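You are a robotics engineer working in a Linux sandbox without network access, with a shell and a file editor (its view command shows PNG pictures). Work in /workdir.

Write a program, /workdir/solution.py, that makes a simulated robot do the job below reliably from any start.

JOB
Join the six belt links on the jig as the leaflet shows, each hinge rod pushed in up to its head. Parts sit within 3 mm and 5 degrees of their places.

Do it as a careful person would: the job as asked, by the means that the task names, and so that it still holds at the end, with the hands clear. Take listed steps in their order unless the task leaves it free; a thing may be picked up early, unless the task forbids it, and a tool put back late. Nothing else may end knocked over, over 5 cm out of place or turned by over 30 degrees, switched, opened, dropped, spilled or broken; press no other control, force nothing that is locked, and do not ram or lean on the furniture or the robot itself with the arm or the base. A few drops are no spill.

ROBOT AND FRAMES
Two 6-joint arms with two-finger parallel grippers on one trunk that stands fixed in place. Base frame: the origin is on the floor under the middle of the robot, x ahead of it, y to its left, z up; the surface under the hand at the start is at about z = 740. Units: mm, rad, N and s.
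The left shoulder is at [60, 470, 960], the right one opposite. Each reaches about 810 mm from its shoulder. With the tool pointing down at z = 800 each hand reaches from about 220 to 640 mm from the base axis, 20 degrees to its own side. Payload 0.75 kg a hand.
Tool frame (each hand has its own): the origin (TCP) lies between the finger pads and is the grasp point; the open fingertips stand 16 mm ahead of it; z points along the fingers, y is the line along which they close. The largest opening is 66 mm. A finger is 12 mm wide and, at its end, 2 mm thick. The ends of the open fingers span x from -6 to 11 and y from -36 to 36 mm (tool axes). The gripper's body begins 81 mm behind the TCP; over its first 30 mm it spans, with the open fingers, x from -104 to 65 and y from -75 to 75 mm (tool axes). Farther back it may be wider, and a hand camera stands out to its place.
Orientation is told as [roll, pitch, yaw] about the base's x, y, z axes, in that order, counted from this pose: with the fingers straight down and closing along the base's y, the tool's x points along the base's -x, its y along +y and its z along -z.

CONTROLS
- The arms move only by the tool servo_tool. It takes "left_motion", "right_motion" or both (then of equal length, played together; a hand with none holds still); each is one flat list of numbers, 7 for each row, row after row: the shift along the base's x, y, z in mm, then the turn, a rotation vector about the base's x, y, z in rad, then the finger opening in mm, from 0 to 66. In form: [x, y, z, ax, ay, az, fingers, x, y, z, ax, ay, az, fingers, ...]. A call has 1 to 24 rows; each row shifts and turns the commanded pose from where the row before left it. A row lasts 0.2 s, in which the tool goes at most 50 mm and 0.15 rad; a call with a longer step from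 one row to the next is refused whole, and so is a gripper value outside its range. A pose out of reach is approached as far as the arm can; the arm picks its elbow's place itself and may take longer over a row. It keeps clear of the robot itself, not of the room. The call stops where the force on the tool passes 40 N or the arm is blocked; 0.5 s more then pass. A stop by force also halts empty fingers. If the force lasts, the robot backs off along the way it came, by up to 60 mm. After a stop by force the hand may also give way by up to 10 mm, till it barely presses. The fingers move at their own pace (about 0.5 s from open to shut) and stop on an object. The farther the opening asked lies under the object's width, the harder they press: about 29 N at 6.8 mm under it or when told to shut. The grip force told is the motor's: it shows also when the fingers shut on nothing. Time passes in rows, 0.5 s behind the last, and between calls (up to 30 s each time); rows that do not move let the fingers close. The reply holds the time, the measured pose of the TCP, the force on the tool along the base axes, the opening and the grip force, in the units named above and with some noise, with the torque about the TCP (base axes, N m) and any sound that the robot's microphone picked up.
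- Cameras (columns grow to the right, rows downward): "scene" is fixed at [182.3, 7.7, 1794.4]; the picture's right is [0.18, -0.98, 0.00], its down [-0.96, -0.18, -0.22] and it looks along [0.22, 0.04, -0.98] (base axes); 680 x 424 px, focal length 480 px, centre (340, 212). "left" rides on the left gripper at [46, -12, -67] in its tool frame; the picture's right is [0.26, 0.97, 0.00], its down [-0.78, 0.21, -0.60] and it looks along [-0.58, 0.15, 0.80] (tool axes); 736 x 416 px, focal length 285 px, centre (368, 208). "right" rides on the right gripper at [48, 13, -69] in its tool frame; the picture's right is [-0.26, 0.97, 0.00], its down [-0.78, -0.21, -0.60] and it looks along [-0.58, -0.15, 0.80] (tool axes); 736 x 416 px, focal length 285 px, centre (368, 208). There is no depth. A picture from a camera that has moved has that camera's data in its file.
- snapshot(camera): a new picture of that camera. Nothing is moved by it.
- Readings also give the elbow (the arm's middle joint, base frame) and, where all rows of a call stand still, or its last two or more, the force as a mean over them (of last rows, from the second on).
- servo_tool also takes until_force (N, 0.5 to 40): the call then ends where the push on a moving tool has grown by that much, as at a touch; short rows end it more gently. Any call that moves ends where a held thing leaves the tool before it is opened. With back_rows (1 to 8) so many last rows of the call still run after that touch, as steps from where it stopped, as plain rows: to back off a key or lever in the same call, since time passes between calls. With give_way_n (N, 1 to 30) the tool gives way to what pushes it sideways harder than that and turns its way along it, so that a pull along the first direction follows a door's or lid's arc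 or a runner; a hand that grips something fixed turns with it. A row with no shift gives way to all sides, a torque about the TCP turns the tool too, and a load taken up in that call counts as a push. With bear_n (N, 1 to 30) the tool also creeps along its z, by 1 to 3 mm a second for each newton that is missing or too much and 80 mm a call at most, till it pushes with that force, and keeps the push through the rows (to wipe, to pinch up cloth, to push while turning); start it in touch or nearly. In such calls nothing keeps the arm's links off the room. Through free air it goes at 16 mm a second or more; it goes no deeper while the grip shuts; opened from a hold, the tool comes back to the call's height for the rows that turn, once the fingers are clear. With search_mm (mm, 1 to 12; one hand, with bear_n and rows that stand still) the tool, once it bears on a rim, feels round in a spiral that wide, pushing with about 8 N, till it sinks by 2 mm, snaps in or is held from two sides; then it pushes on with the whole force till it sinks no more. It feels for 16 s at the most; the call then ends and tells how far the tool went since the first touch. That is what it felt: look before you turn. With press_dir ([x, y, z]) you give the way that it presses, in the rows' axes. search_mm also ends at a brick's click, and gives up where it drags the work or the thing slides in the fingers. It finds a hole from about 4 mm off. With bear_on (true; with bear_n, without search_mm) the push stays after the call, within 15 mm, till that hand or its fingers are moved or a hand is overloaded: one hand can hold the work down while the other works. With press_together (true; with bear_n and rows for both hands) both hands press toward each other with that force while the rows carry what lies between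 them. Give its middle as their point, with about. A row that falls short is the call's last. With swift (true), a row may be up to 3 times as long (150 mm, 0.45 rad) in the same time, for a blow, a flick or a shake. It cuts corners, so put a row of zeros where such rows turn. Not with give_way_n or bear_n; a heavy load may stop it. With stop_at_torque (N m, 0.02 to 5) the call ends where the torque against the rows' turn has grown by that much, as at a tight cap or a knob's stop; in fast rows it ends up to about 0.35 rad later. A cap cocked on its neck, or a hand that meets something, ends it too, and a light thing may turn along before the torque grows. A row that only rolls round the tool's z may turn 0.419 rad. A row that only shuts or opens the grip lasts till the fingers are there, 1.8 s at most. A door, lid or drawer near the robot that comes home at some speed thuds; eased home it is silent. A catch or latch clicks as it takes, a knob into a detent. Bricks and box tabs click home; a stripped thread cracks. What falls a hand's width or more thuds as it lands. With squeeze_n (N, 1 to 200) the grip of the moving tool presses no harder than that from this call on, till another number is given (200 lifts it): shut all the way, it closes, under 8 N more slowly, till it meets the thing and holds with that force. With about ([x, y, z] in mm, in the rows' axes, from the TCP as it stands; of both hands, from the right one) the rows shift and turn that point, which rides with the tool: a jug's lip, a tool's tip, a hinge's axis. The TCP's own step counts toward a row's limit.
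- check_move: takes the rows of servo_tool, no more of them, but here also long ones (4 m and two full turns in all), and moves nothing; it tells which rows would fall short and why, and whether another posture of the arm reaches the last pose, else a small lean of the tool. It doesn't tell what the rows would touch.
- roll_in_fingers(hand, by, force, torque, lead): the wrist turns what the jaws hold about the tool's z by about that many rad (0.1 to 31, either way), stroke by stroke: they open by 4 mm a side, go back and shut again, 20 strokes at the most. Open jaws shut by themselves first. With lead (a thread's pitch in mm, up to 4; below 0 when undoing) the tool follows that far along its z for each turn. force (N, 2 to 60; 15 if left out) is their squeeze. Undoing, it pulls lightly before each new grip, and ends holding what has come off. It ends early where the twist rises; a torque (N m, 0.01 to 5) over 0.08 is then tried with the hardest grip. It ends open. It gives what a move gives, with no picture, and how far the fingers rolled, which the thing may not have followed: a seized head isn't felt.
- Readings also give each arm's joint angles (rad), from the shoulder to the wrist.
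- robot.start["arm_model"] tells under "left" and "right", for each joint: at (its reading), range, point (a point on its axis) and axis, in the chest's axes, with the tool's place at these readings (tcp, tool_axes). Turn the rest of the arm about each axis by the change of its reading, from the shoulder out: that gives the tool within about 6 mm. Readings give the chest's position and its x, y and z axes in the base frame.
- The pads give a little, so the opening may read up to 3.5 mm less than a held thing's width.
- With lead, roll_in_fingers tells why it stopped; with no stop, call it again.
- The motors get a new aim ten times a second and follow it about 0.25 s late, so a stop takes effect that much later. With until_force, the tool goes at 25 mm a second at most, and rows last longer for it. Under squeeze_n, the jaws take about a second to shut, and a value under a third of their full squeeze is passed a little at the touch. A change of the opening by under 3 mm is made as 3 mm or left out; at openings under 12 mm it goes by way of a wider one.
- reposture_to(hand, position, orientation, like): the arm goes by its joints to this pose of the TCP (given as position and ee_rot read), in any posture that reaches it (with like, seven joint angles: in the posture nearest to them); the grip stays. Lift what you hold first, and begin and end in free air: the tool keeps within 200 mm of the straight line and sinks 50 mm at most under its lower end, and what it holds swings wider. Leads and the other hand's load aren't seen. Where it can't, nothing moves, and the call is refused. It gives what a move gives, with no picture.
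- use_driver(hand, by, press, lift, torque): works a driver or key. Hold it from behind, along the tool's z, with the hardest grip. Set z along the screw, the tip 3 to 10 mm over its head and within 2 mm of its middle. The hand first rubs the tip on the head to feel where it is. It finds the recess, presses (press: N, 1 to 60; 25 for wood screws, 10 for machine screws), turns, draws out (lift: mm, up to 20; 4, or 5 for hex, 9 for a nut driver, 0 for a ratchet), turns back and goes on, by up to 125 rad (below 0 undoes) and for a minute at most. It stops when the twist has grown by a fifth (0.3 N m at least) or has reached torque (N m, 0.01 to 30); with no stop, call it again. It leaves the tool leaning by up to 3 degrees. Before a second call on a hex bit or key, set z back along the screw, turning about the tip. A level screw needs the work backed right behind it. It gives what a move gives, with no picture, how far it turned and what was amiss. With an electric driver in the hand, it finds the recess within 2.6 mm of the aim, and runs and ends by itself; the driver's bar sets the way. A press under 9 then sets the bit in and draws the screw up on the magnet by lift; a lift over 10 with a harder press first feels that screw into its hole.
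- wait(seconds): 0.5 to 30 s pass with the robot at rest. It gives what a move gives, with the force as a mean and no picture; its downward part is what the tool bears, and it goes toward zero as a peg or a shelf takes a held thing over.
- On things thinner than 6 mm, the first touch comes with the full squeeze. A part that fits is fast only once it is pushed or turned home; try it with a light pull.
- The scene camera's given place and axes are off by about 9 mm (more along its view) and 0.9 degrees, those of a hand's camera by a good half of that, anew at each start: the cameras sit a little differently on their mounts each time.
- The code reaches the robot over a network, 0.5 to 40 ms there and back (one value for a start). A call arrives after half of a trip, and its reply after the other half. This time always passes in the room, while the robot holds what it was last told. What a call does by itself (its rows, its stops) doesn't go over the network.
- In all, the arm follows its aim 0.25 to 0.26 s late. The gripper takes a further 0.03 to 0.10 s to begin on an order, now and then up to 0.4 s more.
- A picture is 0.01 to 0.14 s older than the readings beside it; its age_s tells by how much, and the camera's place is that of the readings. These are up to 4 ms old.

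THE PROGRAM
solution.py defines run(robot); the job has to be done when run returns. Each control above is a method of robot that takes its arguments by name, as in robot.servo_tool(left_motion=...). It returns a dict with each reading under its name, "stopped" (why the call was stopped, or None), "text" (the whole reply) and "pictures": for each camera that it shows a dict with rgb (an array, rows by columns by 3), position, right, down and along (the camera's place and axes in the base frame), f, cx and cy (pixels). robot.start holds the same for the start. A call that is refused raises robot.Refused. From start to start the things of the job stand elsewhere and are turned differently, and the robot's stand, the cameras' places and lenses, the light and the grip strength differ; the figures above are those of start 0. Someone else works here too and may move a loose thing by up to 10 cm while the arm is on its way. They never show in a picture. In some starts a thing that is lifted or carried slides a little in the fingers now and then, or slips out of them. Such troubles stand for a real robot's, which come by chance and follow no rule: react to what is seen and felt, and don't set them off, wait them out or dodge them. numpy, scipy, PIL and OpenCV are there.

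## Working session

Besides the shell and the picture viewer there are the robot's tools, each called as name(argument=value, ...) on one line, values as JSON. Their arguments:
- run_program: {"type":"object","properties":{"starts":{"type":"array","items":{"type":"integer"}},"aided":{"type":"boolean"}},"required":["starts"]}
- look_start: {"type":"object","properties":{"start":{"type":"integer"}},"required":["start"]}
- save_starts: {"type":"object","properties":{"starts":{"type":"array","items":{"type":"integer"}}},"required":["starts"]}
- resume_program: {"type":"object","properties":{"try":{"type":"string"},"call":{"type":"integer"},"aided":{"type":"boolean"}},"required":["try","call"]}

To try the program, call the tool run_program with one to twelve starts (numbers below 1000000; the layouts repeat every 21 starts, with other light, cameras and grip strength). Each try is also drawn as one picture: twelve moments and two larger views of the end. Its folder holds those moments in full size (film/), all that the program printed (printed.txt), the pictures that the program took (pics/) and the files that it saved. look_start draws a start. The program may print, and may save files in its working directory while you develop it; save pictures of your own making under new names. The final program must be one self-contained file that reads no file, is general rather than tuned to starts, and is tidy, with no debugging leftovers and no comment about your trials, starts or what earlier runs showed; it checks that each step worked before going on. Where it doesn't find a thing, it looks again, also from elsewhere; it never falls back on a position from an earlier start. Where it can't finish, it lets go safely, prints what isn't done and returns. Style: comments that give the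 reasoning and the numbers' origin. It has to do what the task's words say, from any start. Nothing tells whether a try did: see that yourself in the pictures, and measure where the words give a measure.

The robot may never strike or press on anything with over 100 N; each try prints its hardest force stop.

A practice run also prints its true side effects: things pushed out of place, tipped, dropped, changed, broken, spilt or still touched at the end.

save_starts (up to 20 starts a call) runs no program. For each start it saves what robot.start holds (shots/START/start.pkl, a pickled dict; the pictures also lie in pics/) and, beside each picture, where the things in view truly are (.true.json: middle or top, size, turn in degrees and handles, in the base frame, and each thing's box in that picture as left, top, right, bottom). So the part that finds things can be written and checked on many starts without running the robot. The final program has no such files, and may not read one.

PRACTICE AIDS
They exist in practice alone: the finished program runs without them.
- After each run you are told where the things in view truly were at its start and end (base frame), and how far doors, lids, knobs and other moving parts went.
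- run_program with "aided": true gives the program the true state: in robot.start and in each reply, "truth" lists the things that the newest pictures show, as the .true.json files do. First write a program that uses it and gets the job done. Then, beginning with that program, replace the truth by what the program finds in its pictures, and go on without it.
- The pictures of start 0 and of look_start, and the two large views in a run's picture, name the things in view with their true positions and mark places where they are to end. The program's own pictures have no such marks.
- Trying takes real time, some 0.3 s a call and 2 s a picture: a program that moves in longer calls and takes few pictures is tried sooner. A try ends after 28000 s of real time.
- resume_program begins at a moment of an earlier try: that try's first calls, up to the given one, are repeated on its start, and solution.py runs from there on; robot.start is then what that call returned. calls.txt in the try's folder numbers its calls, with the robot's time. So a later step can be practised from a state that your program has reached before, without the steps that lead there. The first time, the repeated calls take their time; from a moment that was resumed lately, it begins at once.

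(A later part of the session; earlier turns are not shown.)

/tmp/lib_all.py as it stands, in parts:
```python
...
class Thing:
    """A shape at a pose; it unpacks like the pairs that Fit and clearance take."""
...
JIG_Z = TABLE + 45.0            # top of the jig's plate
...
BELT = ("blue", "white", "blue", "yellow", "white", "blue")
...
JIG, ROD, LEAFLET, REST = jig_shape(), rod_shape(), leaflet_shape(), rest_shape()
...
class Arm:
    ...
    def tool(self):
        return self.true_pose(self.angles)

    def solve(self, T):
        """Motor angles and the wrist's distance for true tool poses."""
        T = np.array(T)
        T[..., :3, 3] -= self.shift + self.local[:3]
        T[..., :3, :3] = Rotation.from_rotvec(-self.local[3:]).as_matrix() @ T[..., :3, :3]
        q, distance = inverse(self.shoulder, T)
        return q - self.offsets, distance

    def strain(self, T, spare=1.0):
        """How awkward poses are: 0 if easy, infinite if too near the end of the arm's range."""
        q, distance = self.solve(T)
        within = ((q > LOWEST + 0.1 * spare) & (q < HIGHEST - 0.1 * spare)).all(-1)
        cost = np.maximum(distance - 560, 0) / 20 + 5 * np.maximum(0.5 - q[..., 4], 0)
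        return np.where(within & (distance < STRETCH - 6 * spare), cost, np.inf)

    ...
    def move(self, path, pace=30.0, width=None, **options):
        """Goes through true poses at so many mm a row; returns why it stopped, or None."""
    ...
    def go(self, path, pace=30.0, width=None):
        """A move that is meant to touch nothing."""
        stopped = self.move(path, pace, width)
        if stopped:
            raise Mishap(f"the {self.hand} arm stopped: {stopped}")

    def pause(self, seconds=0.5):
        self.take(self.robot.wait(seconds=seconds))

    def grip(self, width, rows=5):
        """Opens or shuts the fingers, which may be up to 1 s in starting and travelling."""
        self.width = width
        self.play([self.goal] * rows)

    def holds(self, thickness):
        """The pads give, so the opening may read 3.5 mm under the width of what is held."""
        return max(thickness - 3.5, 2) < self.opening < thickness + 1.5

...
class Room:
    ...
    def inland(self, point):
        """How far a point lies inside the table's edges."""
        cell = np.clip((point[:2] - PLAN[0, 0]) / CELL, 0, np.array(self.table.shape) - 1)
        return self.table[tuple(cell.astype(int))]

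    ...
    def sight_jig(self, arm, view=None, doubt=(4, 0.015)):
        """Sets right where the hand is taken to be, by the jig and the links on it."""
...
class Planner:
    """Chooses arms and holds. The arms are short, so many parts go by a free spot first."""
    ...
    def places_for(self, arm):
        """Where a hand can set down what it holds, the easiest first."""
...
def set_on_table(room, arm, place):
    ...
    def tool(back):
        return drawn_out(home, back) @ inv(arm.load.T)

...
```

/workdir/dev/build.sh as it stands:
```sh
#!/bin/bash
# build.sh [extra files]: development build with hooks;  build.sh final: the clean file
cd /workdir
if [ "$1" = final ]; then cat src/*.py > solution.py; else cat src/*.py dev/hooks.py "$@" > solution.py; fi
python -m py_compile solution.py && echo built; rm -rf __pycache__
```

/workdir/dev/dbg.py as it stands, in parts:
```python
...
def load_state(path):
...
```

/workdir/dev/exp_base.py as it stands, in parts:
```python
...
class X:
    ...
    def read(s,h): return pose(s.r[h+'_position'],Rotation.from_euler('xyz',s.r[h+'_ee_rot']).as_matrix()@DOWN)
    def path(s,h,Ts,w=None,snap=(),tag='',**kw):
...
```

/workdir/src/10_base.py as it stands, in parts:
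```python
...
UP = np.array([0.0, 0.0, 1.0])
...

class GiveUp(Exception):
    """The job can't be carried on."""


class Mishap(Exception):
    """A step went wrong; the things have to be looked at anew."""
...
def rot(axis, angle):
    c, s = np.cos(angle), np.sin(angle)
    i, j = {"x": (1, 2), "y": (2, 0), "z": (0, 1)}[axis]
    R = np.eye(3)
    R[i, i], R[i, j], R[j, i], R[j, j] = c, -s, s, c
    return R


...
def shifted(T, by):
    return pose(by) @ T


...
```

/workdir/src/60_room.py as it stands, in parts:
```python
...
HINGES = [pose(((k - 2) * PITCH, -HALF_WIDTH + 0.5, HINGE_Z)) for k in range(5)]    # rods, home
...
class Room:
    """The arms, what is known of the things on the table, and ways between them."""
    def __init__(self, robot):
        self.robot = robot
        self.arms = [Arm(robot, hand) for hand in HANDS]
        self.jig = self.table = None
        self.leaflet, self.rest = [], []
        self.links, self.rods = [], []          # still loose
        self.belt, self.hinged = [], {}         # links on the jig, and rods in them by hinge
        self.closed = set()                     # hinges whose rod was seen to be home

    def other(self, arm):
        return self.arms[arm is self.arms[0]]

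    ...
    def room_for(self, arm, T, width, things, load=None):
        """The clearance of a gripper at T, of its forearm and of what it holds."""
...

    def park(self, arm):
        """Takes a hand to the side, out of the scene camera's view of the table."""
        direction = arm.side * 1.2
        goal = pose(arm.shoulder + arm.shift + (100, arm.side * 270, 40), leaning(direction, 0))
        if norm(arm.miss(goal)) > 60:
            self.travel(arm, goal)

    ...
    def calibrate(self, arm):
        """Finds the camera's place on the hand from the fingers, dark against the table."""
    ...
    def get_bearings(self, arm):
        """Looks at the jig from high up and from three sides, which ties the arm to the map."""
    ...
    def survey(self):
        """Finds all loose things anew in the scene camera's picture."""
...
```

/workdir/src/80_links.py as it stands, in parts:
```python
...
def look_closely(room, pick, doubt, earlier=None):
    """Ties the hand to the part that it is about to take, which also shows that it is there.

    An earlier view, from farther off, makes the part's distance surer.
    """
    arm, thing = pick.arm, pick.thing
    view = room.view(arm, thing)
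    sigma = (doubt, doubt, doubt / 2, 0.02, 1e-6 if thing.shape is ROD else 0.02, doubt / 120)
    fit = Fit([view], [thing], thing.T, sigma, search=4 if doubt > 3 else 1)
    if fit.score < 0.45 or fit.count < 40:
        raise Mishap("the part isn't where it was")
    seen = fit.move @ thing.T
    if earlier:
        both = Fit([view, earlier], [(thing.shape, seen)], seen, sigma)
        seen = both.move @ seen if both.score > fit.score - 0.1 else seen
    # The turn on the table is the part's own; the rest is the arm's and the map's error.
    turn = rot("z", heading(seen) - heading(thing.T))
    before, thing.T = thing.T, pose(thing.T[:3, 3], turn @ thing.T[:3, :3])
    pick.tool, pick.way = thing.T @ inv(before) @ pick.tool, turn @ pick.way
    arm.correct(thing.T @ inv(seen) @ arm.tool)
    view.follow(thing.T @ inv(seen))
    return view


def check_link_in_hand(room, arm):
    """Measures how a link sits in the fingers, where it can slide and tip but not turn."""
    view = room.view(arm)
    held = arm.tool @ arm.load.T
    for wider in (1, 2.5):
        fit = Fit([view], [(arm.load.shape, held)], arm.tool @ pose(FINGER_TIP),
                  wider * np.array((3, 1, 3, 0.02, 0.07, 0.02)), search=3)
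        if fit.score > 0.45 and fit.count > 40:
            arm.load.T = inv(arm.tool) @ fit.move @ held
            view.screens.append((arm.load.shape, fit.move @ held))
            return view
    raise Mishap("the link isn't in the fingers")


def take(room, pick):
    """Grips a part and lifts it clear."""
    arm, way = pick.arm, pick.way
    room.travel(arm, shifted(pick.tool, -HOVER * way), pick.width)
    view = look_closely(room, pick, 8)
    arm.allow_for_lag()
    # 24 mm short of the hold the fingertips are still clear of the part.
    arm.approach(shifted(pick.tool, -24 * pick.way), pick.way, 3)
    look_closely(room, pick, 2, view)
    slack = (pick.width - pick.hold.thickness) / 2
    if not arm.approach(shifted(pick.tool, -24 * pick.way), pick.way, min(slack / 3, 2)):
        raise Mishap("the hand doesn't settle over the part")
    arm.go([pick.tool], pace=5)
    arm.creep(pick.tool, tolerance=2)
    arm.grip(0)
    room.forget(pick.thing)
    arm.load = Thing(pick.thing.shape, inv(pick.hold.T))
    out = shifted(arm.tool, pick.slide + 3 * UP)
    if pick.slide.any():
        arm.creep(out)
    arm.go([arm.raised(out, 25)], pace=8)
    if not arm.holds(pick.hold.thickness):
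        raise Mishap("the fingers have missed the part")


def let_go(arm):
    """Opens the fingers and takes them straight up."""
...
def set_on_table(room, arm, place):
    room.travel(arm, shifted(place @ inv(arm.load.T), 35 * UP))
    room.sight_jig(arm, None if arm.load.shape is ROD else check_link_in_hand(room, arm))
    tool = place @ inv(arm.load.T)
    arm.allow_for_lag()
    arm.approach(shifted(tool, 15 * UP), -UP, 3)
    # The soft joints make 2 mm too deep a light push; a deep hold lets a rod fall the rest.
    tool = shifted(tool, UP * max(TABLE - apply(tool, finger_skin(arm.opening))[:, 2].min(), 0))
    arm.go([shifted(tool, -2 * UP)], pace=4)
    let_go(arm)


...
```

```bash
cd /workdir; cat > src/95_run.py <<'E'
# ---------------------------------------------------------------- the job

PATIENCE = 12       # moves in a row that may pass without a link seated or a rod home


def free_the_hands(room, planner):
    """After a mishap: sets down what a hand still holds, and draws the fingers back."""
    for arm in room.arms:
        arm.pause()
        if arm.load and arm.opening < 2:
            room.lost.append(Thing(arm.load.shape, arm.tool @ arm.load.T))
            arm.load = None
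        room.withdraw(arm)
        if arm.load:
            places = planner.places_for(arm)
            if not places:
                raise Mishap("there is no room to set the part down")
            set_on_table(room, arm, places[room.mishaps % len(places)])


def get_ready(room):
    """Ties the cameras to the hands and the hands to the table, as far as that isn't done."""
    for arm in room.arms:
        if arm.mount is None:
            room.calibrate(arm)
    room.survey()
    for arm in room.arms:
        if not arm.sightings:
            room.get_bearings(arm)
            room.survey()


def work(room, planner):
    """One move at a time, each planned on a new look at the table."""
    idle, upset = 0, False
    while idle < PATIENCE:
        done = len(room.belt) + len(room.closed)
        try:
            if upset:
                free_the_hands(room, planner)
            upset = False
            get_ready(room)
            if len(room.closed) == len(HINGES):
                return
            (move_a_link if len(room.belt) < len(BELT) else move_a_rod)(room, planner)
        except (Mishap, room.robot.Refused) as mishap:
            print("Mishap:", mishap)
            room.mishaps, upset = room.mishaps + 1, True
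        idle = 0 if len(room.belt) + len(room.closed) > done else idle + 1


def run(robot):
    room = Room(robot)
    work(room, Planner(room))
    print("links", len(room.belt), "rods", len(room.closed))
E
python - <<'E'
def sub(f,a,b):
    s=open(f).read(); assert s.count(a)==1,(f,a,s.count(a)); open(f,'w').write(s.replace(a,b))
sub('src/10_base.py','''class GiveUp(Exception):
    """The job can't be carried on."""


''','')
s=open('src/60_room.py').read().replace('GiveUp','Mishap'); open('src/60_room.py','w').write(s)
sub('src/60_room.py','''        self.closed = set()                     # hinges whose rod was seen to be home
''','''        self.closed = set()                     # hinges whose rod was seen to be home
        self.lost = []                          # parts as they were when they left the fingers
        self.mishaps = 0
''')
sub('src/60_room.py','''    def park(self, arm):''','''    def withdraw(self, arm):
        """Takes a hand that is among things a little way out, to where there is most room."""
        here, things = arm.tool, self.things()

        def room(way):
            poses = [shifted(here, k * way) for k in (10, 25, 45)]
            if np.isinf(arm.strain(poses, spare=0.1)).any():
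                return -np.inf
            return sum(self.room_for(arm, T, arm.opening, things, arm.load) for T in poses)

        if here[2, 3] < JIG_Z + 90:
            inward = -rot("z", arm.angles[0])[:, 0]
            ways = [UP, -here[:3, 2], (2 * UP + inward) / 2.2, (UP + 2 * inward) / 2.2]
            way = max(ways, key=lambda way: room(way) + 10 * way[2])
            if np.isfinite(room(way)):
                arm.move([shifted(here, 45 * way)], pace=8)

    def park(self, arm):''')
E
grep -n "mishaps\|GiveUp" src/*.py; dev/build.sh
```

```text
src/60_room.py:20:        self.mishaps = 0
src/95_run.py:18:            set_on_table(room, arm, places[room.mishaps % len(places)])
src/95_run.py:48:            room.mishaps, upset = room.mishaps + 1, True
built
```

```bash
cd /workdir; python - <<'E'
def sub(f,a,b):
    s=open(f).read(); assert s.count(a)==1,(f,a,s.count(a)); open(f,'w').write(s.replace(a,b))
f='src/80_links.py'
sub(f,'''def check_link_in_hand(room, arm):
    """Measures how a link sits in the fingers, where it can slide and tip but not turn."""''',
'''def check_link_in_hand(room, arm, needed=True):
    """Measures how a link sits in the fingers, where it can slide and tip but not turn."""''')
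sub(f,'''            return view
    raise Mishap("the link isn't in the fingers")''','''            return view
    if needed or arm.opening < 2:
        raise Mishap("the link isn't in the fingers")
    return view''')
sub(f,'''    arm.grip(0)
    room.forget''','''    arm.grip(0)
    if not arm.holds(pick.hold.thickness):
        arm.grip(pick.width)
        arm.go([shifted(pick.tool, -24 * pick.way)], pace=8)
        raise Mishap("the fingers have missed the part")
    room.forget''')
sub(f,'''    if not arm.holds(pick.hold.thickness):
        raise Mishap("the fingers have missed the part")


''','''    if not arm.holds(pick.hold.thickness):
        raise Mishap("the part hasn't come up with the fingers")


''')
sub(f,'''    room.sight_jig(arm, None if arm.load.shape is ROD else check_link_in_hand(room, arm))
''','''    view = None if arm.load.shape is ROD else check_link_in_hand(room, arm, needed=False)
    room.sight_jig(arm, view)
''')
sub('src/95_run.py','PATIENCE = 12','PATIENCE = 7')
E
dev/build.sh
```

```text
built
```

run_program(starts=[6,8,11,12,13,14,15,17,18,26,31,37])

```text
start 6: the program ran to its end; ended at 834 s after 386 calls; force stops 0; side effects: bt rod0 is still touched; picture: runs/017_start6/film.png
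truly, at the start (base frame, mm): blue belt link middle [360.0, 200.0, 754.0], turned 78.0 degrees; white flight link middle [546.0, 243.0, 765.0], turned -9.0 degrees; blue belt link middle [665.0, 329.0, 754.0], turned 25.0 degrees; yellow marker link middle [527.0, 541.0, 754.0], turned -16.0 degrees; white flight link middle [369.0, 426.0, 765.0], turned 37.0 degrees; blue belt link middle [654.0, 444.0, 754.0], turned -3.0 degrees; hinge rod middle [339.0, -44.0, 769.0], turned -81.0 degrees; hinge rod middle [345.0, -84.0, 769.0], turned -81.0 degrees; hinge rod middle [351.0, -123.0, 769.0], turned -81.0 degrees; hinge rod middle [357.0, -163.0, 769.0], turned -81.0 degrees; hinge rod middle [363.0, -202.0, 769.0], turned -81.0 degrees; notched rod rest middle [360.0, -122.0, 755.0], turned -81.0 degrees; leaflet middle [758.0, 17.0, 873.0], turned -76.0 degrees
truly, at the end (base frame, mm): blue belt link middle [480.0, 235.0, 799.0], turned -90.0 degrees; white flight link middle [480.0, 185.0, 810.0], turned 90.0 degrees; blue belt link middle [480.0, 135.0, 799.0], turned 90.0 degrees; yellow marker link middle [480.0, 85.0, 799.0], turned -90.0 degrees; white flight link middle [480.0, 35.0, 810.0], turned -90.0 degrees; blue belt link middle [480.0, -15.0, 799.0], turned 90.0 degrees; hinge rod middle [338.0, -42.0, 878.0], turned -82.0 degrees; hinge rod middle [344.0, -81.0, 769.0], turned -82.0 degrees; hinge rod middle [350.0, -120.0, 769.0], turned -82.0 degrees; hinge rod middle [356.0, -160.0, 769.0], turned -82.0 degrees; hinge rod middle [362.0, -199.0, 769.0], turned -82.0 degrees; notched rod rest middle [360.0, -119.0, 755.0], turned -82.0 degrees; leaflet middle [758.0, 17.0, 873.0], turned -76.0 degrees
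truly, parts that move: spares box lid flap turns from 90 (shut) to 0 (open) degrees: 0 at the start, 0 to 0 on the way, 0 at the end
Mishap: the left hand finds no free way
Mishap: the left hand finds no free way
Mishap: the left hand finds no free way
Mishap: the left hand finds no free way
Mishap: the left hand finds no free way
Mishap: the left hand finds no free way
Mishap: the left hand finds no free way
links 6 rods 0

start 8: the program ran to its end; ended at 1582 s after 748 calls; force stops 0; side effects: none; picture: runs/017_start8/film.png
truly, at the start (base frame, mm): blue belt link middle [377.0, -47.0, 754.0], turned 78.0 degrees; white flight link middle [483.0, 267.0, 765.0], turned -169.0 degrees; blue belt link middle [321.0, 470.0, 754.0], turned -150.0 degrees; yellow marker link middle [339.0, 172.0, 754.0], turned 23.0 degrees; white flight link middle [355.0, 306.0, 765.0], turned 115.0 degrees; blue belt link middle [589.0, 313.0, 754.0], turned 161.0 degrees; hinge rod middle [392.0, -251.0, 769.0], turned -72.0 degrees; hinge rod middle [404.0, -289.0, 769.0], turned -72.0 degrees; hinge rod middle [417.0, -327.0, 769.0], turned -72.0 degrees; hinge rod middle [429.0, -365.0, 769.0], turned -72.0 degrees; hinge rod middle [441.0, -403.0, 769.0], turned -72.0 degrees; notched rod rest middle [426.0, -324.0, 755.0], turned -72.0 degrees; leaflet middle [661.0, -24.0, 873.0], turned -103.0 degrees
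truly, at the end (base frame, mm): blue belt link middle [480.0, 35.0, 799.0], turned 90.0 degrees; white flight link middle [480.0, 85.0, 810.0], turned 90.0 degrees; blue belt link middle [480.0, -115.0, 799.0], turned 90.0 degrees; yellow marker link middle [480.0, -15.0, 799.0], turned -90.0 degrees; white flight link middle [480.0, -65.0, 810.0], turned 91.0 degrees; blue belt link middle [480.0, 135.0, 799.0], turned 90.0 degrees; hinge rod middle [471.0, 110.0, 791.0], turned -90.0 degrees; hinge rod middle [472.0, -90.0, 791.0], turned -90.0 degrees; hinge rod middle [472.0, -40.0, 791.0], turned -90.0 degrees; hinge rod middle [470.0, 10.0, 791.0], turned -90.0 degrees; hinge rod middle [472.0, 60.0, 791.0], turned -90.0 degrees
Mishap: the fingers have missed the part
links 6 rods 5

start 11: the program ran to its end; ended at 1401 s after 659 calls; force stops 0; side effects: none; picture: runs/017_start11/film.png
truly, at the start (base frame, mm): blue belt link middle [300.0, 372.0, 754.0], turned -149.0 degrees; white flight link middle [595.0, 487.0, 765.0], turned 173.0 degrees; blue belt link middle [520.0, 370.0, 754.0], turned 106.0 degrees; yellow marker link middle [299.0, 581.0, 754.0], turned -168.0 degrees; white flight link middle [309.0, 2.0, 765.0], turned -85.0 degrees; blue belt link middle [517.0, 95.0, 754.0], turned -81.0 degrees; hinge rod middle [342.0, -85.0, 769.0], turned -86.0 degrees; hinge rod middle [346.0, -125.0, 769.0], turned -86.0 degrees; hinge rod middle [349.0, -165.0, 769.0], turned -86.0 degrees; hinge rod middle [352.0, -205.0, 769.0], turned -86.0 degrees; hinge rod middle [355.0, -245.0, 769.0], turned -86.0 degrees; notched rod rest middle [358.0, -164.0, 755.0], turned -86.0 degrees; leaflet middle [709.0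, -45.0, 873.0], turned -96.0 degrees
truly, at the end (base frame, mm): blue belt link middle [430.0, -64.0, 799.0], turned 90.0 degrees; white flight link middle [430.0, -14.0, 810.0], turned 90.0 degrees; blue belt link middle [430.0, 86.0, 799.0], turned -90.0 degrees; yellow marker link middle [430.0, 36.0, 799.0], turned 90.0 degrees; white flight link middle [430.0, 136.0, 810.0], turned -90.0 degrees; blue belt link middle [430.0, 185.0, 799.0], turned -89.0 degrees; hinge rod middle [422.0, 10.0, 791.0], turned -90.0 degrees; hinge rod middle [422.0, 110.0, 791.0], turned -90.0 degrees; hinge rod middle [421.0, 61.0, 791.0], turned -90.0 degrees; hinge rod middle [422.0, 160.0, 791.0], turned -90.0 degrees; hinge rod middle [422.0, -39.0, 791.0], turned -90.0 degrees
links 6 rods 5

start 12: the program ran to its end; ended at 1361 s after 650 calls; force stops 0; side effects: none; picture: runs/017_start12/film.png
truly, at the start (base frame, mm): blue belt link middle [310.0, 351.0, 754.0], turned 32.0 degrees; white flight link middle [346.0, 173.0, 765.0], turned 20.0 degrees; blue belt link middle [576.0, 166.0, 754.0], turned -155.0 degrees; yellow marker link middle [478.0, 549.0, 754.0], turned -60.0 degrees; white flight link middle [407.0, -51.0, 765.0], turned 162.0 degrees; blue belt link middle [626.0, 356.0, 754.0], turned 127.0 degrees; hinge rod middle [487.0, -212.0, 769.0], turned -117.0 degrees; hinge rod middle [469.0, -248.0, 769.0], turned -117.0 degrees; hinge rod middle [451.0, -283.0, 769.0], turned -117.0 degrees; hinge rod middle [433.0, -319.0, 769.0], turned -117.0 degrees; hinge rod middle [414.0, -355.0, 769.0], turned -117.0 degrees; notched rod rest middle [459.0, -288.0, 755.0], turned -117.0 degrees
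truly, at the end (base frame, mm): blue belt link middle [480.0, -65.0, 799.0], turned 90.0 degrees; white flight link middle [480.0, 135.0, 810.0], turned -89.0 degrees; blue belt link middle [480.0, 185.0, 799.0], turned -89.0 degrees; yellow marker link middle [480.0, 35.0, 799.0], turned 90.0 degrees; white flight link middle [480.0, -15.0, 810.0], turned 90.0 degrees; blue belt link middle [480.0, 85.0, 799.0], turned 90.0 degrees; hinge rod middle [471.0, -40.0, 791.0], turned -90.0 degrees; hinge rod middle [471.0, 10.0, 791.0], turned -90.0 degrees; hinge rod middle [472.0, 60.0, 791.0], turned -90.0 degrees; hinge rod middle [470.0, 110.0, 791.0], turned -89.0 degrees; hinge rod middle [470.0, 160.0, 791.0], turned -89.0 degrees
truly, parts that move: spares box lid flap turns from 90 (shut) to 0 (open) degrees: 0 at the start, 0 to 0 on the way, 0 at the end
Mishap: the part isn't where it was
links 6 rods 5

start 13: the program ran to its end; ended at 1388 s after 678 calls; force stops 0; side effects: none; picture: runs/017_start13/film.png
truly, at the start (base frame, mm): blue belt link middle [263.0, 167.0, 754.0], turned -173.0 degrees; white flight link middle [541.0, 228.0, 765.0], turned 157.0 degrees; blue belt link middle [322.0, 338.0, 754.0], turned 21.0 degrees; yellow marker link middle [414.0, 213.0, 754.0], turned 57.0 degrees; white flight link middle [400.0, 48.0, 765.0], turned 146.0 degrees; blue belt link middle [560.0, 391.0, 754.0], turned -91.0 degrees; hinge rod middle [377.0, -179.0, 769.0], turned -98.0 degrees; hinge rod middle [372.0, -219.0, 769.0], turned -98.0 degrees; hinge rod middle [366.0, -259.0, 769.0], turned -98.0 degrees; hinge rod middle [361.0, -298.0, 769.0], turned -98.0 degrees; hinge rod middle [355.0,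 -338.0, 769.0], turned -98.0 degrees; notched rod rest middle [376.0, -260.0, 755.0], turned -98.0 degrees
truly, at the end (base frame, mm): blue belt link middle [480.0, 85.0, 799.0], turned 90.0 degrees; white flight link middle [480.0, 35.0, 810.0], turned 90.0 degrees; blue belt link middle [480.0, -15.0, 799.0], turned -90.0 degrees; yellow marker link middle [480.0, -65.0, 799.0], turned 90.0 degrees; white flight link middle [480.0, -115.0, 810.0], turned 90.0 degrees; blue belt link middle [480.0, -165.0, 799.0], turned -90.0 degrees; hinge rod middle [472.0, -140.0, 791.0], turned -90.0 degrees; hinge rod middle [472.0, -90.0, 791.0], turned -90.0 degrees; hinge rod middle [472.0, -40.0, 791.0], turned -90.0 degrees; hinge rod middle [471.0, 60.0, 791.0], turned -90.0 degrees; hinge rod middle [472.0, 10.0, 791.0], turned -90.0 degrees
links 6 rods 5

start 14: the program ran to its end; ended at 1634 s after 776 calls; force stops 0; side effects: none; picture: runs/017_start14/film.png
truly, at the start (base frame, mm): blue belt link middle [299.0, 583.0, 754.0], turned 125.0 degrees; white flight link middle [311.0, 368.0, 765.0], turned 93.0 degrees; blue belt link middle [419.0, 507.0, 754.0], turned 69.0 degrees; yellow marker link middle [531.0, 305.0, 754.0], turned 160.0 degrees; white flight link middle [373.0, 132.0, 765.0], turned 2.0 degrees; blue belt link middle [677.0, 542.0, 754.0], turned -142.0 degrees; hinge rod middle [492.0, -147.0, 769.0], turned -101.0 degrees; hinge rod middle [484.0, -187.0, 769.0], turned -101.0 degrees; hinge rod middle [476.0, -226.0, 769.0], turned -101.0 degrees; hinge rod middle [469.0, -265.0, 769.0], turned -101.0 degrees; hinge rod middle [461.0, -305.0, 769.0], turned -101.0 degrees; notched rod rest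 middle [486.0, -228.0, 755.0], turned -101.0 degrees; leaflet middle [740.0, 117.0, 873.0], turned -92.0 degrees
truly, at the end (base frame, mm): blue belt link middle [480.0, -65.0, 799.0], turned -90.0 degrees; white flight link middle [480.0, -15.0, 810.0], turned -89.0 degrees; blue belt link middle [480.0, 185.0, 799.0], turned -90.0 degrees; yellow marker link middle [480.0, 35.0, 799.0], turned -89.0 degrees; white flight link middle [480.0, 135.0, 810.0], turned -90.0 degrees; blue belt link middle [480.0, 85.0, 799.0], turned -89.0 degrees; hinge rod middle [472.0, 10.0, 791.0], turned -89.0 degrees; hinge rod middle [471.0, 161.0, 791.0], turned -90.0 degrees; hinge rod middle [471.0, 110.0, 791.0], turned -90.0 degrees; hinge rod middle [472.0, 60.0, 791.0], turned -89.0 degrees; hinge rod middle [472.0, -40.0, 791.0], turned -89.0 degrees
Mishap: the rod doesn't go into its hinge
links 6 rods 5

start 15: the program ran to its end; ended at 1492 s after 711 calls; force stops 0; side effects: none; picture: runs/017_start15/film.png
truly, at the start (base frame, mm): blue belt link middle [380.0, 240.0, 754.0], turned 114.0 degrees; white flight link middle [393.0, 102.0, 765.0], turned -27.0 degrees; blue belt link middle [581.0, 346.0, 754.0], turned 113.0 degrees; yellow marker link middle [353.0, 445.0, 754.0], turned 0.0 degrees; white flight link middle [332.0, 342.0, 765.0], turned -97.0 degrees; blue belt link middle [545.0, 520.0, 754.0], turned -137.0 degrees; hinge rod middle [468.0, -175.0, 769.0], turned -84.0 degrees; hinge rod middle [472.0, -215.0, 769.0], turned -84.0 degrees; hinge rod middle [477.0, -254.0, 769.0], turned -84.0 degrees; hinge rod middle [481.0, -294.0, 769.0], turned -84.0 degrees; hinge rod middle [486.0, -334.0, 769.0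], turned -84.0 degrees; notched rod rest middle [486.0, -253.0, 755.0], turned -84.0 degrees
truly, at the end (base frame, mm): blue belt link middle [530.0, 135.0, 799.0], turned 91.0 degrees; white flight link middle [530.0, 85.0, 810.0], turned -90.0 degrees; blue belt link middle [530.0, 35.0, 799.0], turned 90.0 degrees; yellow marker link middle [530.0, -15.0, 799.0], turned 90.0 degrees; white flight link middle [530.0, -65.0, 810.0], turned 91.0 degrees; blue belt link middle [530.0, -115.0, 799.0], turned -90.0 degrees; hinge rod middle [522.0, 110.0, 791.0], turned -90.0 degrees; hinge rod middle [522.0, 60.0, 791.0], turned -90.0 degrees; hinge rod middle [522.0, 10.0, 791.0], turned -90.0 degrees; hinge rod middle [521.0, -40.0, 791.0], turned -90.0 degrees; hinge rod middle [522.0, -90.0, 791.0], turned -89.0 degrees
links 6 rods 5

start 17: the program ran to its end; ended at 1052 s after 464 calls; force stops 0; side effects: bt rod2 is still touched; picture: runs/017_start17/film.png
truly, at the start (base frame, mm): blue belt link middle [363.0, 266.0, 754.0], turned 37.0 degrees; white flight link middle [478.0, 466.0, 765.0], turned -43.0 degrees; blue belt link middle [580.0, 323.0, 754.0], turned 94.0 degrees; yellow marker link middle [443.0, 601.0, 754.0], turned 90.0 degrees; white flight link middle [570.0, 211.0, 765.0], turned -175.0 degrees; blue belt link middle [601.0, 514.0, 754.0], turned -77.0 degrees; hinge rod middle [470.0, -156.0, 769.0], turned -86.0 degrees; hinge rod middle [473.0, -196.0, 769.0], turned -86.0 degrees; hinge rod middle [475.0, -236.0, 769.0], turned -86.0 degrees; hinge rod middle [478.0, -276.0, 769.0], turned -86.0 degrees; hinge rod middle [481.0, -316.0, 769.0], turned -86.0 degrees; notched rod rest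 middle [485.0, -235.0, 755.0], turned -86.0 degrees; leaflet middle [777.0, 7.0, 873.0], turned -90.0 degrees
truly, at the end (base frame, mm): blue belt link middle [480.0, 135.0, 799.0], turned -90.0 degrees; white flight link middle [480.0, 35.0, 810.0], turned 90.0 degrees; blue belt link middle [480.0, 235.0, 799.0], turned 90.0 degrees; yellow marker link middle [480.0, 85.0, 799.0], turned -90.0 degrees; white flight link middle [480.0, 185.0, 810.0], turned -90.0 degrees; blue belt link middle [480.0, -15.0, 799.0], turned -90.0 degrees; hinge rod middle [469.0, -159.0, 769.0], turned -86.0 degrees; hinge rod middle [472.0, -198.0, 769.0], turned -86.0 degrees; hinge rod middle [339.0, 119.0, 769.0], turned 14.0 degrees; hinge rod middle [406.0, -58.0, 744.0], turned -162.0 degrees; hinge rod middle [382.0, -36.0, 749.0], turned -86.0 degrees; notched rod rest middle [484.0, -238.0, 755.0], turned -87.0 degrees; leaflet middle [777.0, 7.0, 873.0], turned -90.0 degrees
Mishap: the hinge can't be watched
Mishap: the hinge can't be watched
Mishap: the hinge can't be watched
Mishap: the hinge can't be watched
links 6 rods 0

start 18: the program ran to its end; ended at 1615 s after 744 calls; force stops 0; side effects: none; picture: runs/017_start18/film.png
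truly, at the start (base frame, mm): blue belt link middle [448.0, -28.0, 754.0], turned 43.0 degrees; white flight link middle [571.0, 304.0, 765.0], turned 173.0 degrees; blue belt link middle [349.0, 147.0, 754.0], turned 23.0 degrees; yellow marker link middle [378.0, 453.0, 754.0], turned 166.0 degrees; white flight link middle [633.0, 162.0, 765.0], turned 80.0 degrees; blue belt link middle [732.0, 363.0, 754.0], turned 92.0 degrees; hinge rod middle [584.0, -187.0, 769.0], turned -94.0 degrees; hinge rod middle [582.0, -227.0, 769.0], turned -94.0 degrees; hinge rod middle [579.0, -267.0, 769.0], turned -94.0 degrees; hinge rod middle [577.0, -307.0, 769.0], turned -94.0 degrees; hinge rod middle [574.0, -347.0, 769.0], turned -94.0 degrees; notched rod rest middle [589.0, -268.0, 755.0], turned -94.0 degrees
truly, at the end (base frame, mm): blue belt link middle [530.0, 35.0, 799.0], turned 91.0 degrees; white flight link middle [530.0, -65.0, 810.0], turned -89.0 degrees; blue belt link middle [530.0, 135.0, 799.0], turned 91.0 degrees; yellow marker link middle [530.0, -15.0, 799.0], turned 90.0 degrees; white flight link middle [530.0, 85.0, 810.0], turned 91.0 degrees; blue belt link middle [530.0, -115.0, 799.0], turned 90.0 degrees; hinge rod middle [522.0, 10.0, 791.0], turned -90.0 degrees; hinge rod middle [522.0, 110.0, 791.0], turned -89.0 degrees; hinge rod middle [522.0, 60.0, 791.0], turned -89.0 degrees; hinge rod middle [521.0, -40.0, 791.0], turned -90.0 degrees; hinge rod middle [522.0, -90.0, 791.0], turned -90.0 degrees
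Mishap: the part isn't where it was
links 6 rods 5

start 26: the program ran to its end; ended at 1279 s after 588 calls; force stops 1, the hardest at 40 N; side effects: none; picture: runs/017_start26/film.png
truly, at the start (base frame, mm): blue belt link middle [479.0, -19.0, 754.0], turned 102.0 degrees; white flight link middle [384.0, 222.0, 765.0], turned 152.0 degrees; blue belt link middle [391.0, 361.0, 754.0], turned 116.0 degrees; yellow marker link middle [509.0, 540.0, 754.0], turned 60.0 degrees; white flight link middle [559.0, 340.0, 765.0], turned 113.0 degrees; blue belt link middle [746.0, 387.0, 754.0], turned -14.0 degrees; hinge rod middle [470.0, -218.0, 769.0], turned -76.0 degrees; hinge rod middle [479.0, -257.0, 769.0], turned -76.0 degrees; hinge rod middle [489.0, -296.0, 769.0], turned -76.0 degrees; hinge rod middle [498.0, -335.0, 769.0], turned -76.0 degrees; hinge rod middle [507.0, -374.0, 769.0], turned -76.0 degrees; notched rod rest middle [498.0, -294.0, 755.0], turned -76.0 degrees
truly, at the end (base frame, mm): blue belt link middle [580.0, 85.0, 799.0], turned -90.0 degrees; white flight link middle [580.0, -15.0, 810.0], turned 90.0 degrees; blue belt link middle [580.0, 185.0, 799.0], turned -90.0 degrees; yellow marker link middle [580.0, 35.0, 799.0], turned 90.0 degrees; white flight link middle [580.0, 135.0, 810.0], turned 90.0 degrees; hinge rod middle [457.0, -16.0, 744.0], turned -61.0 degrees; hinge rod middle [452.0, 6.0, 744.0], turned 96.0 degrees; hinge rod middle [457.0, -6.0, 748.0], turned -86.0 degrees; hinge rod middle [563.0, 160.0, 791.0], turned -90.0 degrees; hinge rod middle [506.0, -375.0, 769.0], turned -76.0 degrees; leaflet middle [773.0, 90.0, 873.0], turned -80.0 degrees; notched rod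 rest middle [496.0, -296.0, 755.0], turned -76.0 degrees
Mishap: the fingers have missed the part
Mishap: the hinge can't be watched
links 6 rods 0

start 31: the program ran to its end; ended at 1226 s after 560 calls; force stops 0; side effects: none; picture: runs/017_start31/film.png
truly, at the start (base frame, mm): blue belt link middle [438.0, 260.0, 754.0], turned 76.0 degrees; white flight link middle [515.0, 421.0, 765.0], turned 127.0 degrees; blue belt link middle [510.0, 69.0, 754.0], turned 10.0 degrees; yellow marker link middle [379.0, 500.0, 754.0], turned 166.0 degrees; white flight link middle [372.0, 59.0, 765.0], turned 18.0 degrees; blue belt link middle [636.0, 535.0, 754.0], turned -134.0 degrees; hinge rod middle [366.0, -89.0, 769.0], turned -78.0 degrees; hinge rod middle [375.0, -128.0, 769.0], turned -78.0 degrees; hinge rod middle [383.0, -168.0, 769.0], turned -78.0 degrees; hinge rod middle [391.0, -207.0, 769.0], turned -78.0 degrees; hinge rod middle [399.0, -246.0, 769.0], turned -78.0 degrees; notched rod rest middle [392.0, -166.0, 755.0], turned -78.0 degrees
truly, at the end (base frame, mm): blue belt link middle [580.0, 185.0, 799.0], turned 90.0 degrees; white flight link middle [580.0, -15.0, 810.0], turned -90.0 degrees; blue belt link middle [580.0, -65.0, 799.0], turned -90.0 degrees; yellow marker link middle [580.0, 35.0, 799.0], turned 90.0 degrees; white flight link middle [580.0, 135.0, 810.0], turned 90.0 degrees; blue belt link middle [580.0, 85.0, 799.0], turned -90.0 degrees; hinge rod middle [414.0, -39.0, 744.0], turned -145.0 degrees; hinge rod middle [509.0, -97.0, 744.0], turned -37.0 degrees; hinge rod middle [426.0, -3.0, 744.0], turned -140.0 degrees; hinge rod middle [457.0, -8.0, 747.0], turned -105.0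 degrees; hinge rod middle [399.0, -249.0, 769.0], turned -77.0 degrees; notched rod rest middle [391.0, -169.0, 755.0], turned -77.0 degrees; leaflet middle [790.0, 163.0, 873.0], turned -75.0 degrees
Mishap: the hinge can't be watched
Mishap: the hinge can't be watched
Mishap: the hinge can't be watched
links 6 rods 0

start 37: the program ran to its end; ended at 1839 s after 856 calls; force stops 0; side effects: none; picture: runs/017_start37/film.png
truly, at the start (base frame, mm): blue belt link middle [449.0, 34.0, 754.0], turned 2.0 degrees; white flight link middle [613.0, 51.0, 765.0], turned 140.0 degrees; blue belt link middle [628.0, 176.0, 754.0], turned -30.0 degrees; yellow marker link middle [336.0, 397.0, 754.0], turned -166.0 degrees; white flight link middle [389.0, -76.0, 765.0], turned 166.0 degrees; blue belt link middle [646.0, 288.0, 754.0], turned -94.0 degrees; hinge rod middle [330.0, -174.0, 769.0], turned -95.0 degrees; hinge rod middle [326.0, -214.0, 769.0], turned -95.0 degrees; hinge rod middle [323.0, -254.0, 769.0], turned -95.0 degrees; hinge rod middle [319.0, -294.0, 769.0], turned -95.0 degrees; hinge rod middle [315.0, -334.0, 769.0], turned -95.0 degrees; notched rod rest middle [332.0, -255.0, 755.0], turned -95.0 degrees
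truly, at the end (base frame, mm): blue belt link middle [530.0, 86.0, 799.0], turned 90.0 degrees; white flight link middle [530.0, -115.0, 810.0], turned 91.0 degrees; blue belt link middle [530.0, -165.0, 799.0], turned -90.0 degrees; yellow marker link middle [530.0, -64.0, 799.0], turned 90.0 degrees; white flight link middle [530.0, 36.0, 810.0], turned -90.0 degrees; blue belt link middle [530.0, -14.0, 799.0], turned 90.0 degrees; hinge rod middle [522.0, 61.0, 791.0], turned -90.0 degrees; hinge rod middle [522.0, 10.0, 791.0], turned -90.0 degrees; hinge rod middle [522.0, -39.0, 791.0], turned -90.0 degrees; hinge rod middle [522.0, -90.0, 791.0], turned -89.0 degrees; hinge rod middle [522.0, -140.0, 791.0], turned -89.0 degrees
Mishap: the fingers have missed the part
Mishap: the left arm stopped: stopped in row 2 (left hand): the held thing left the tool; the commanded pose is now the measured one
Mishap: the fingers have missed the part
Mishap: the fingers have missed the part
links 6 rods 5
```

```bash
cd /workdir; for s in 6 17 26 31; do echo == $s; n=$(grep -n "TAKE orange" runs/017_start$s/log.txt | head -1 | cut -d: -f1); tail -n +$((n-1)) runs/017_start$s/log.txt | grep -E "SURVEY|TAKE|MISHAP|STOP|grip|TEXT" | cut -c1-210 | head -48; done
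```

```text
== 6
[358|767] SURVEY belt 6 hinged [] links [] rods 5
[358|767] TAKE orange left cost 0.8 at [298.5 -76.1 769. ] lean 20 tip [ 0.  -7.7 -5. ] w 22.0 slide [0. 0. 0.] way [-0. -0. -1.]
[372|803]     grip left 0 -> 9.6 miss before [-1.   0.2 -1.3] F [-1.9  6.5  2.9]
[378|820] MISHAP the left hand finds no free way ['run', 'work', 'move_a_rod', 'thread', 'travel']
[380|823] MISHAP the left hand finds no free way ['run', 'work', 'free_the_hands', 'set_on_table', 'travel']
[382|827] MISHAP the left hand finds no free way ['run', 'work', 'free_the_hands', 'set_on_table', 'travel']
[383|829] MISHAP the left hand finds no free way ['run', 'work', 'free_the_hands', 'set_on_table', 'travel']
[384|831] MISHAP the left hand finds no free way ['run', 'work', 'free_the_hands', 'set_on_table', 'travel']
[385|832] MISHAP the left hand finds no free way ['run', 'work', 'free_the_hands', 'set_on_table', 'travel']
[386|834] MISHAP the left hand finds no free way ['run', 'work', 'free_the_hands', 'set_on_table', 'travel']
== 17
[283|624] SURVEY belt 6 hinged [] links [] rods 5
[283|624] TAKE orange right cost 0.7 at [ 443.  -323.1  769. ] lean 10 tip [ 0.  -7.9 -5. ] w 22.0 slide [0. 0. 0.] way [-0. -0. -1.]
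[295|653]     grip right 0 -> 9.4 miss before [0.5 0.7 0.5] F [0.3 0.1 2.4]
[304|670]     grip right 22.0 -> 22.5 miss before [ 0.5  0.4 -2.6] F [2.9 2.8 1.7]
[309|687] SURVEY belt 6 hinged [] links [] rods 4
[309|687] TAKE orange right cost 1.0 at [ 439.1 -283.   769. ] lean 20 tip [ 0.  -7.7 -5. ] w 19.0 slide [0. 0. 0.] way [-0. -0. -1.]
[322|717]     grip right 0 -> 9.4 miss before [ 1.2 -0.3  0.5] F [0.3 1.2 3.9]
[331|734]     grip right 22.0 -> 22.5 miss before [ -4.3  -4.1 -13.6] F [-1.5 -3.4  0.7]
[336|751] SURVEY belt 6 hinged [] links [] rods 4
[336|751] TAKE orange left cost 1.0 at [362.2 -43.5 745.5] lean 8 tip [ 0.  -7.9 -5. ] w 22.0 slide [0. 0. 0.] way [-0. -0. -1.]
[350|786]     grip left 0 -> 9.4 miss before [-0.2  1.2 -1. ] F [-1.4 -0.4  5.4]
[351|787] MISHAP the hinge can't be watched ['run', 'work', 'move_a_rod', 'thread', 'post_watcher']
[360|801]     grip left 22.0 -> 22.3 miss before [ 0.8  3.3 -4.7] F [-5.   6.3  9.6]
[367|821] SURVEY belt 6 hinged [] links [] rods 4
[367|821] TAKE orange left cost 0.7 at [362.1 -37.  745.5] lean 8 tip [ 0.  -7.9 -5. ] w 22.0 slide [0. 0. 0.] way [-0. -0. -1.]
[379|852]     grip left 0 -> 9.4 miss before [ 1.5 -0.5 -1. ] F [ 1.8 -4.9  8.6]
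[380|853] MISHAP the hinge can't be watched ['run', 'work', 'move_a_rod', 'thread', 'post_watcher']
[388|867]     grip left 22.0 -> 22.3 miss before [-0.6  0.7 -3.7] F [-2.2  3.   5.2]
[395|887] SURVEY belt 6 hinged [] links [] rods 4
[395|887] TAKE orange right cost 0.9 at [ 435.3 -243.8  769. ] lean 20 tip [ 0.  -7.7 -5. ] w 22.0 slide [0. 0. 0.] way [-0. -0. -1.]
[409|920]     grip right 0 -> 9.4 miss before [ 0.3 -0.7  0.6] F [1.9 0.4 1.8]
[417|936]     grip right 22.0 -> 22.5 miss before [-0.8  1.2 -1.4] F [ 1.3  3.2 -0.7]
[423|954] SURVEY belt 6 hinged [] links [] rods 5
[423|954] TAKE orange left cost 0.7 at [365.5  40.3 745.5] lean 8 tip [ 0.  -7.9 -5. ] w 22.0 slide [0. 0. 0.] way [-0. -0. -1.]
[435|984]     grip left 0 -> 9.4 miss before [-0.5 -0.4 -1.8] F [-1.1  0.9  7.6]
[436|986] MISHAP the hinge can't be watched ['run', 'work', 'move_a_rod', 'thread', 'post_watcher']
[444|1000]     grip left 22.0 -> 22.1 miss before [-0.9 -0.5 -2.1] F [-2.6  1.5  8.7]
[450|1018] SURVEY belt 6 hinged [] links [] rods 5
[450|1018] TAKE orange left cost 0.7 at [340.4  86.2 745.5] lean 8 tip [ 0.  -7.9 -5. ] w 22.0 slide [0. 0. 0.] way [-0. -0. -1.]
[463|1050]     grip left 0 -> 9.4 miss before [-0.2 -0.2 -0.9] F [ 1.4 -0.8  8.6]
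[464|1052] MISHAP the hinge can't be watched ['run', 'work', 'move_a_rod', 'thread', 'post_watcher']
== 26
[377|838] SURVEY belt 6 hinged [] links [] rods 5
[377|838] TAKE orange right cost 0.6 at [ 422.4 -232.3  769. ] lean 20 tip [ 0.  -7.7 -5. ] w 19.0 slide [0. 0. 0.] way [-0. -0. -1.]
[390|869]     grip right 0 -> 9.5 miss before [-0.3  0.4 -0.8] F [1.2 1.1 2.7]
[399|883]     grip right 22.0 -> 21.3 miss before [ 0.6  1.  -2.9] F [ -8.4 -12.9  11.6]
[404|900] SURVEY belt 6 hinged [] links [] rods 4
[404|900] TAKE orange right cost 0.9 at [ 430.9 -272.   769. ] lean 20 tip [ 0.  -7.7 -5. ] w 19.0 slide [0. 0. 0.] way [-0. -0. -1.]
[417|930]     grip right 0 -> 9.5 miss before [ 0.9  0.3 -0.7] F [1.4 1.9 2.8]
[425|943]     grip right 22.0 -> 22.4 miss before [  1.   -8.2 -13.3] F [0.3 0.4 2.7]
[430|960] SURVEY belt 6 hinged [] links [] rods 3
[430|960] TAKE orange right cost 1.5 at [ 439.4 -311.2  769. ] lean 20 tip [ 0.  -7.7 -5. ] w 22.0 slide [0. 0. 0.] way [-0. -0. -1.]
[442|987]     grip right 0 -> 9.5 miss before [-0.8  1.   0.4] F [0.5 0.  3.6]
[450|1000]     grip right 22.0 -> 21.6 miss before [  0.4  -8.5 -11.5] F [-0.8 -0.8  1.6]
[455|1017] SURVEY belt 6 hinged [] links [] rods 3
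[455|1017] TAKE orange right cost 1.7 at [ 448.1 -350.5  769. ] lean 20 tip [ 0.  -7.7 -5. ] w 22.0 slide [0. 0. 0.] way [-0. -0. -1.]
[466|1043]     grip right 0 -> 9.5 miss before [-0.9  0.6  0.5] F [ 0.4 -0.1  2.5]
[474|1057]     grip right 22.0 -> 22.1 miss before [ 0.2 -1.  -2.3] F [-3.8 -7.5  8. ]
[479|1074] SURVEY belt 6 hinged [] links [] rods 4
[479|1074] TAKE orange left cost 0.7 at [392.   44.7 745.5] lean 8 tip [ 0.  -7.9 -5. ] w 22.0 slide [0. 0. 0.] way [-0. -0. -1.]
[494|1105] STOPPED stopped in row 1 (left hand): the force on the tool passed its limit at 40 N (the readings are from after the stop); the commanded pose is now the measured one
[494|1105]     grip left 0 -> 14.3 miss before [ 0.2  0.1 -2.1] F [ 2.  -1.7  1.2]
[495|1106]     grip left 22.0 -> 22.4 miss before [0. 0. 0.] F [ 1.4 -3.2 -0.1]
[496|1107] MISHAP the fingers have missed the part ['run', 'work', 'move_a_rod', 'take', 'take']
[503|1126] SURVEY belt 6 hinged [] links [] rods 4
[503|1126] TAKE orange left cost 1.0 at [391.5  45.6 745.5] lean 18 tip [ 0.  -7.7 -2.8] w 22.0 slide [0. 0. 0.] way [-0. -0. -1.]
[517|1160]     grip left 0 -> 9.5 miss before [-0.2 -1.4 -1.1] F [ 0.  -2.  10.3]
[518|1161] MISHAP the hinge can't be watched ['run', 'work', 'move_a_rod', 'thread', 'post_watcher']
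[527|1175]     grip left 22.0 -> 22.4 miss before [ 0.1  0.8 -1.9] F [-0.7  1.2  5.6]
[533|1193] SURVEY belt 6 hinged [] links [] rods 4
[533|1193] TAKE orange left cost 0.7 at [384.1  87.2 745.5] lean 8 tip [ 0.  -7.9 -5. ] w 22.0 slide [0. 0. 0.] way [-0. -0. -1.]
[548|1225]     grip left 0 -> 9.5 miss before [ 0.2  1.2 -2.6] F [-8.   8.2 15.1]
[585|1276]     grip left 22.0 -> 22.4 miss before [0.  0.9 0.3] F [-7.7  4.   1.4]
== 31
[358|776] SURVEY belt 6 hinged [] links [] rods 5
[358|776] TAKE orange right cost 0.2 at [340.8 -77.2 769. ] lean 20 tip [ 0.  -7.7 -5. ] w 19.0 slide [0. 0. 0.] way [-0. -0. -1.]
[371|810]     grip right 0 -> 9.6 miss before [-0.1  0.6  1.8] F [-0.5 -0.3  2.6]
[380|823]     grip right 22.0 -> 20.8 miss before [ 1.4  0.4 -2.9] F [ -7.3 -11.9  13.8]
[385|840] SURVEY belt 6 hinged [] links [] rods 4
[385|840] TAKE orange right cost 0.3 at [ 348.2 -119.1  769. ] lean 20 tip [ 0.  -7.7 -5. ] w 19.0 slide [0. 0. 0.] way [-0. -0. -1.]
[402|877]     grip right 0 -> 9.3 miss before [2.8 2.6 5.4] F [ 0.6  2.1 -0.9]
[411|890]     grip right 22.0 -> 21.1 miss before [ 0.5  0.1 -3.5] F [-5.7 -9.2 11.4]
[416|907] SURVEY belt 6 hinged [] links [] rods 4
[416|907] TAKE orange left cost 0.8 at [405.7  18.  745.5] lean 8 tip [ 0.  -7.9 -5. ] w 22.0 slide [0. 0. 0.] way [-0. -0. -1.]
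[429|940]     grip left 0 -> 9.6 miss before [ 0.  -0.1 -1. ] F [-3.6  6.9  3.1]
[430|941] MISHAP the hinge can't be watched ['run', 'work', 'move_a_rod', 'thread', 'post_watcher']
[439|958]     grip left 22.0 -> 21.4 miss before [ 1.2  1.5 -3.7] F [ 2.1 -2.4  0.1]
[445|975] SURVEY belt 6 hinged [] links [] rods 4
[445|975] TAKE orange right cost 1.0 at [ 356.6 -158.7  769. ] lean 20 tip [ 0.  -7.7 -5. ] w 22.0 slide [0. 0. 0.] way [-0. -0. -1.]
[457|1004]     grip right 0 -> 9.6 miss before [0.4 0.5 1.1] F [0.3 2.5 3.7]
[465|1016]     grip right 22.0 -> 20.8 miss before [ 0.1  0.3 -2.8] F [-5.4 -7.9  6.4]
[470|1032] SURVEY belt 6 hinged [] links [] rods 4
[470|1032] TAKE orange left cost 1.1 at [428.4  18.  745.5] lean 8 tip [ 0.  -7.9 -5. ] w 22.0 slide [0. 0. 0.] way [-0. -0. -1.]
[487|1070]     grip left 0 -> 9.6 miss before [ 1.   1.2 -4.7] F [-5.7  6.2 21.6]
[488|1071] MISHAP the hinge can't be watched ['run', 'work', 'move_a_rod', 'thread', 'post_watcher']
[497|1085]     grip left 22.0 -> 21.4 miss before [-1.6  0.2 -4.8] F [ 1.5 -1.5  0.3]
[503|1103] SURVEY belt 6 hinged [] links [] rods 4
[503|1103] TAKE orange left cost 0.7 at [413.7  40.8 745.5] lean 8 tip [ 0.  -7.9 -5. ] w 22.0 slide [0. 0. 0.] way [-0. -0. -1.]
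[520|1140]     grip left 0 -> 9.6 miss before [ 0.3  1.  -1.9] F [-6.9  8.8 13.6]
[521|1141] MISHAP the hinge can't be watched ['run', 'work', 'move_a_rod', 'thread', 'post_watcher']
[530|1159]     grip left 22.0 -> 21.4 miss before [-0.1 -1.4 -5.1] F [ 1.7 -2.5  1. ]
[536|1176] SURVEY belt 6 hinged [] links [] rods 3
[536|1176] TAKE orange right cost 0.8 at [ 364.7 -197.9  769. ] lean 20 tip [ 0.  -7.7 -5. ] w 19.0 slide [0. 0. 0.] way [-0. -0. -1.]
[549|1207]     grip right 0 -> 9.6 miss before [-0.1  1.   1.1] F [1.6 0.8 4.2]
[559|1224]     grip right 22.0 -> 21.4 miss before [-2.7 -0.4 -7.9] F [-1.9 -3.6  9.4]
```

```bash
cd /workdir; ls runs/017_start17/pics | grep scene | tail -22 | tr '\n' ' '; ls runs/017_start26/pics | grep scene | tail -22 | tr '\n' ' '; ls runs/017_start31/pics | grep scene | tail -22 | tr '\n' ' '; cat > /tmp/a.py <<'E'
import sys; sys.path.insert(0,'dev')
from dbg import *
room=load_state('runs/017_start6/state_378.pkl'); a=room.arms[0]; P=Planner(room)
print(a.tool[:3,3],a.solve(a.tool),a.shift,room.inland(a.tool[:3,3]),a.strain(a.tool,spare=.2),room.room_for(a,a.tool,9,room.things(),a.load), room.arms[1].tool[:3,3])
room=load_state('runs/017_start6/state_380.pkl'); a=room.arms[0]; P=Planner(room)
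print(a.tool[:3,3],a.solve(a.tool),a.shift,room.inland(a.tool[:3,3]),a.strain(a.tool,spare=.2))
E
python /tmp/a.py
```

```text
147_scene.json 147_scene.png 191_scene.json 191_scene.png 232_scene.json 232_scene.png 277_scene.json 277_scene.png 325_scene.json 325_scene.png 352_scene.json 352_scene.png 380_scene.json 380_scene.png 412_scene.json 412_scene.png 441_scene.json 441_scene.png 470_scene.json 470_scene.png 498_scene.json 498_scene.png 274_scene.json 274_scene.png 302_scene.json 302_scene.png 346_scene.json 346_scene.png 377_scene.json 377_scene.png 423_scene.json 423_scene.png 451_scene.json 451_scene.png 478_scene.json 478_scene.png 504_scene.json 504_scene.png 529_scene.json 529_scene.png 553_scene.json 553_scene.png 584_scene.json 584_scene.png 242_scene.json 242_scene.png 274_scene.json 274_scene.png 320_scene.json 320_scene.png 355_scene.json 355_scene.png 404_scene.json 404_scene.png 432_scene.json 432_scene.png 464_scene.json 464_scene.png 494_scene.json 494_scene.png 520_scene.json 520_scene.png 554_scene.json 554_scene.png 588_scene.json 588_scene.png [290.47 -74.22 801.43] (array([-1.27,  0.93,  0.98,  0.38,  1.21, -1.54]), np.float64(561.0560171154588)) [ -2.95 -22.24  -2.27] 90.0 0.052800855772937895 13.14477507112258 [405.73  41.45 933.41]
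[291.13 -73.87 845.79] (array([-1.27,  0.87,  0.94,  0.36,  1.3 , -1.5 ]), np.float64(565.2893067277796)) [ -2.95 -22.24  -2.27] 90.0 0.2644653363889802
```

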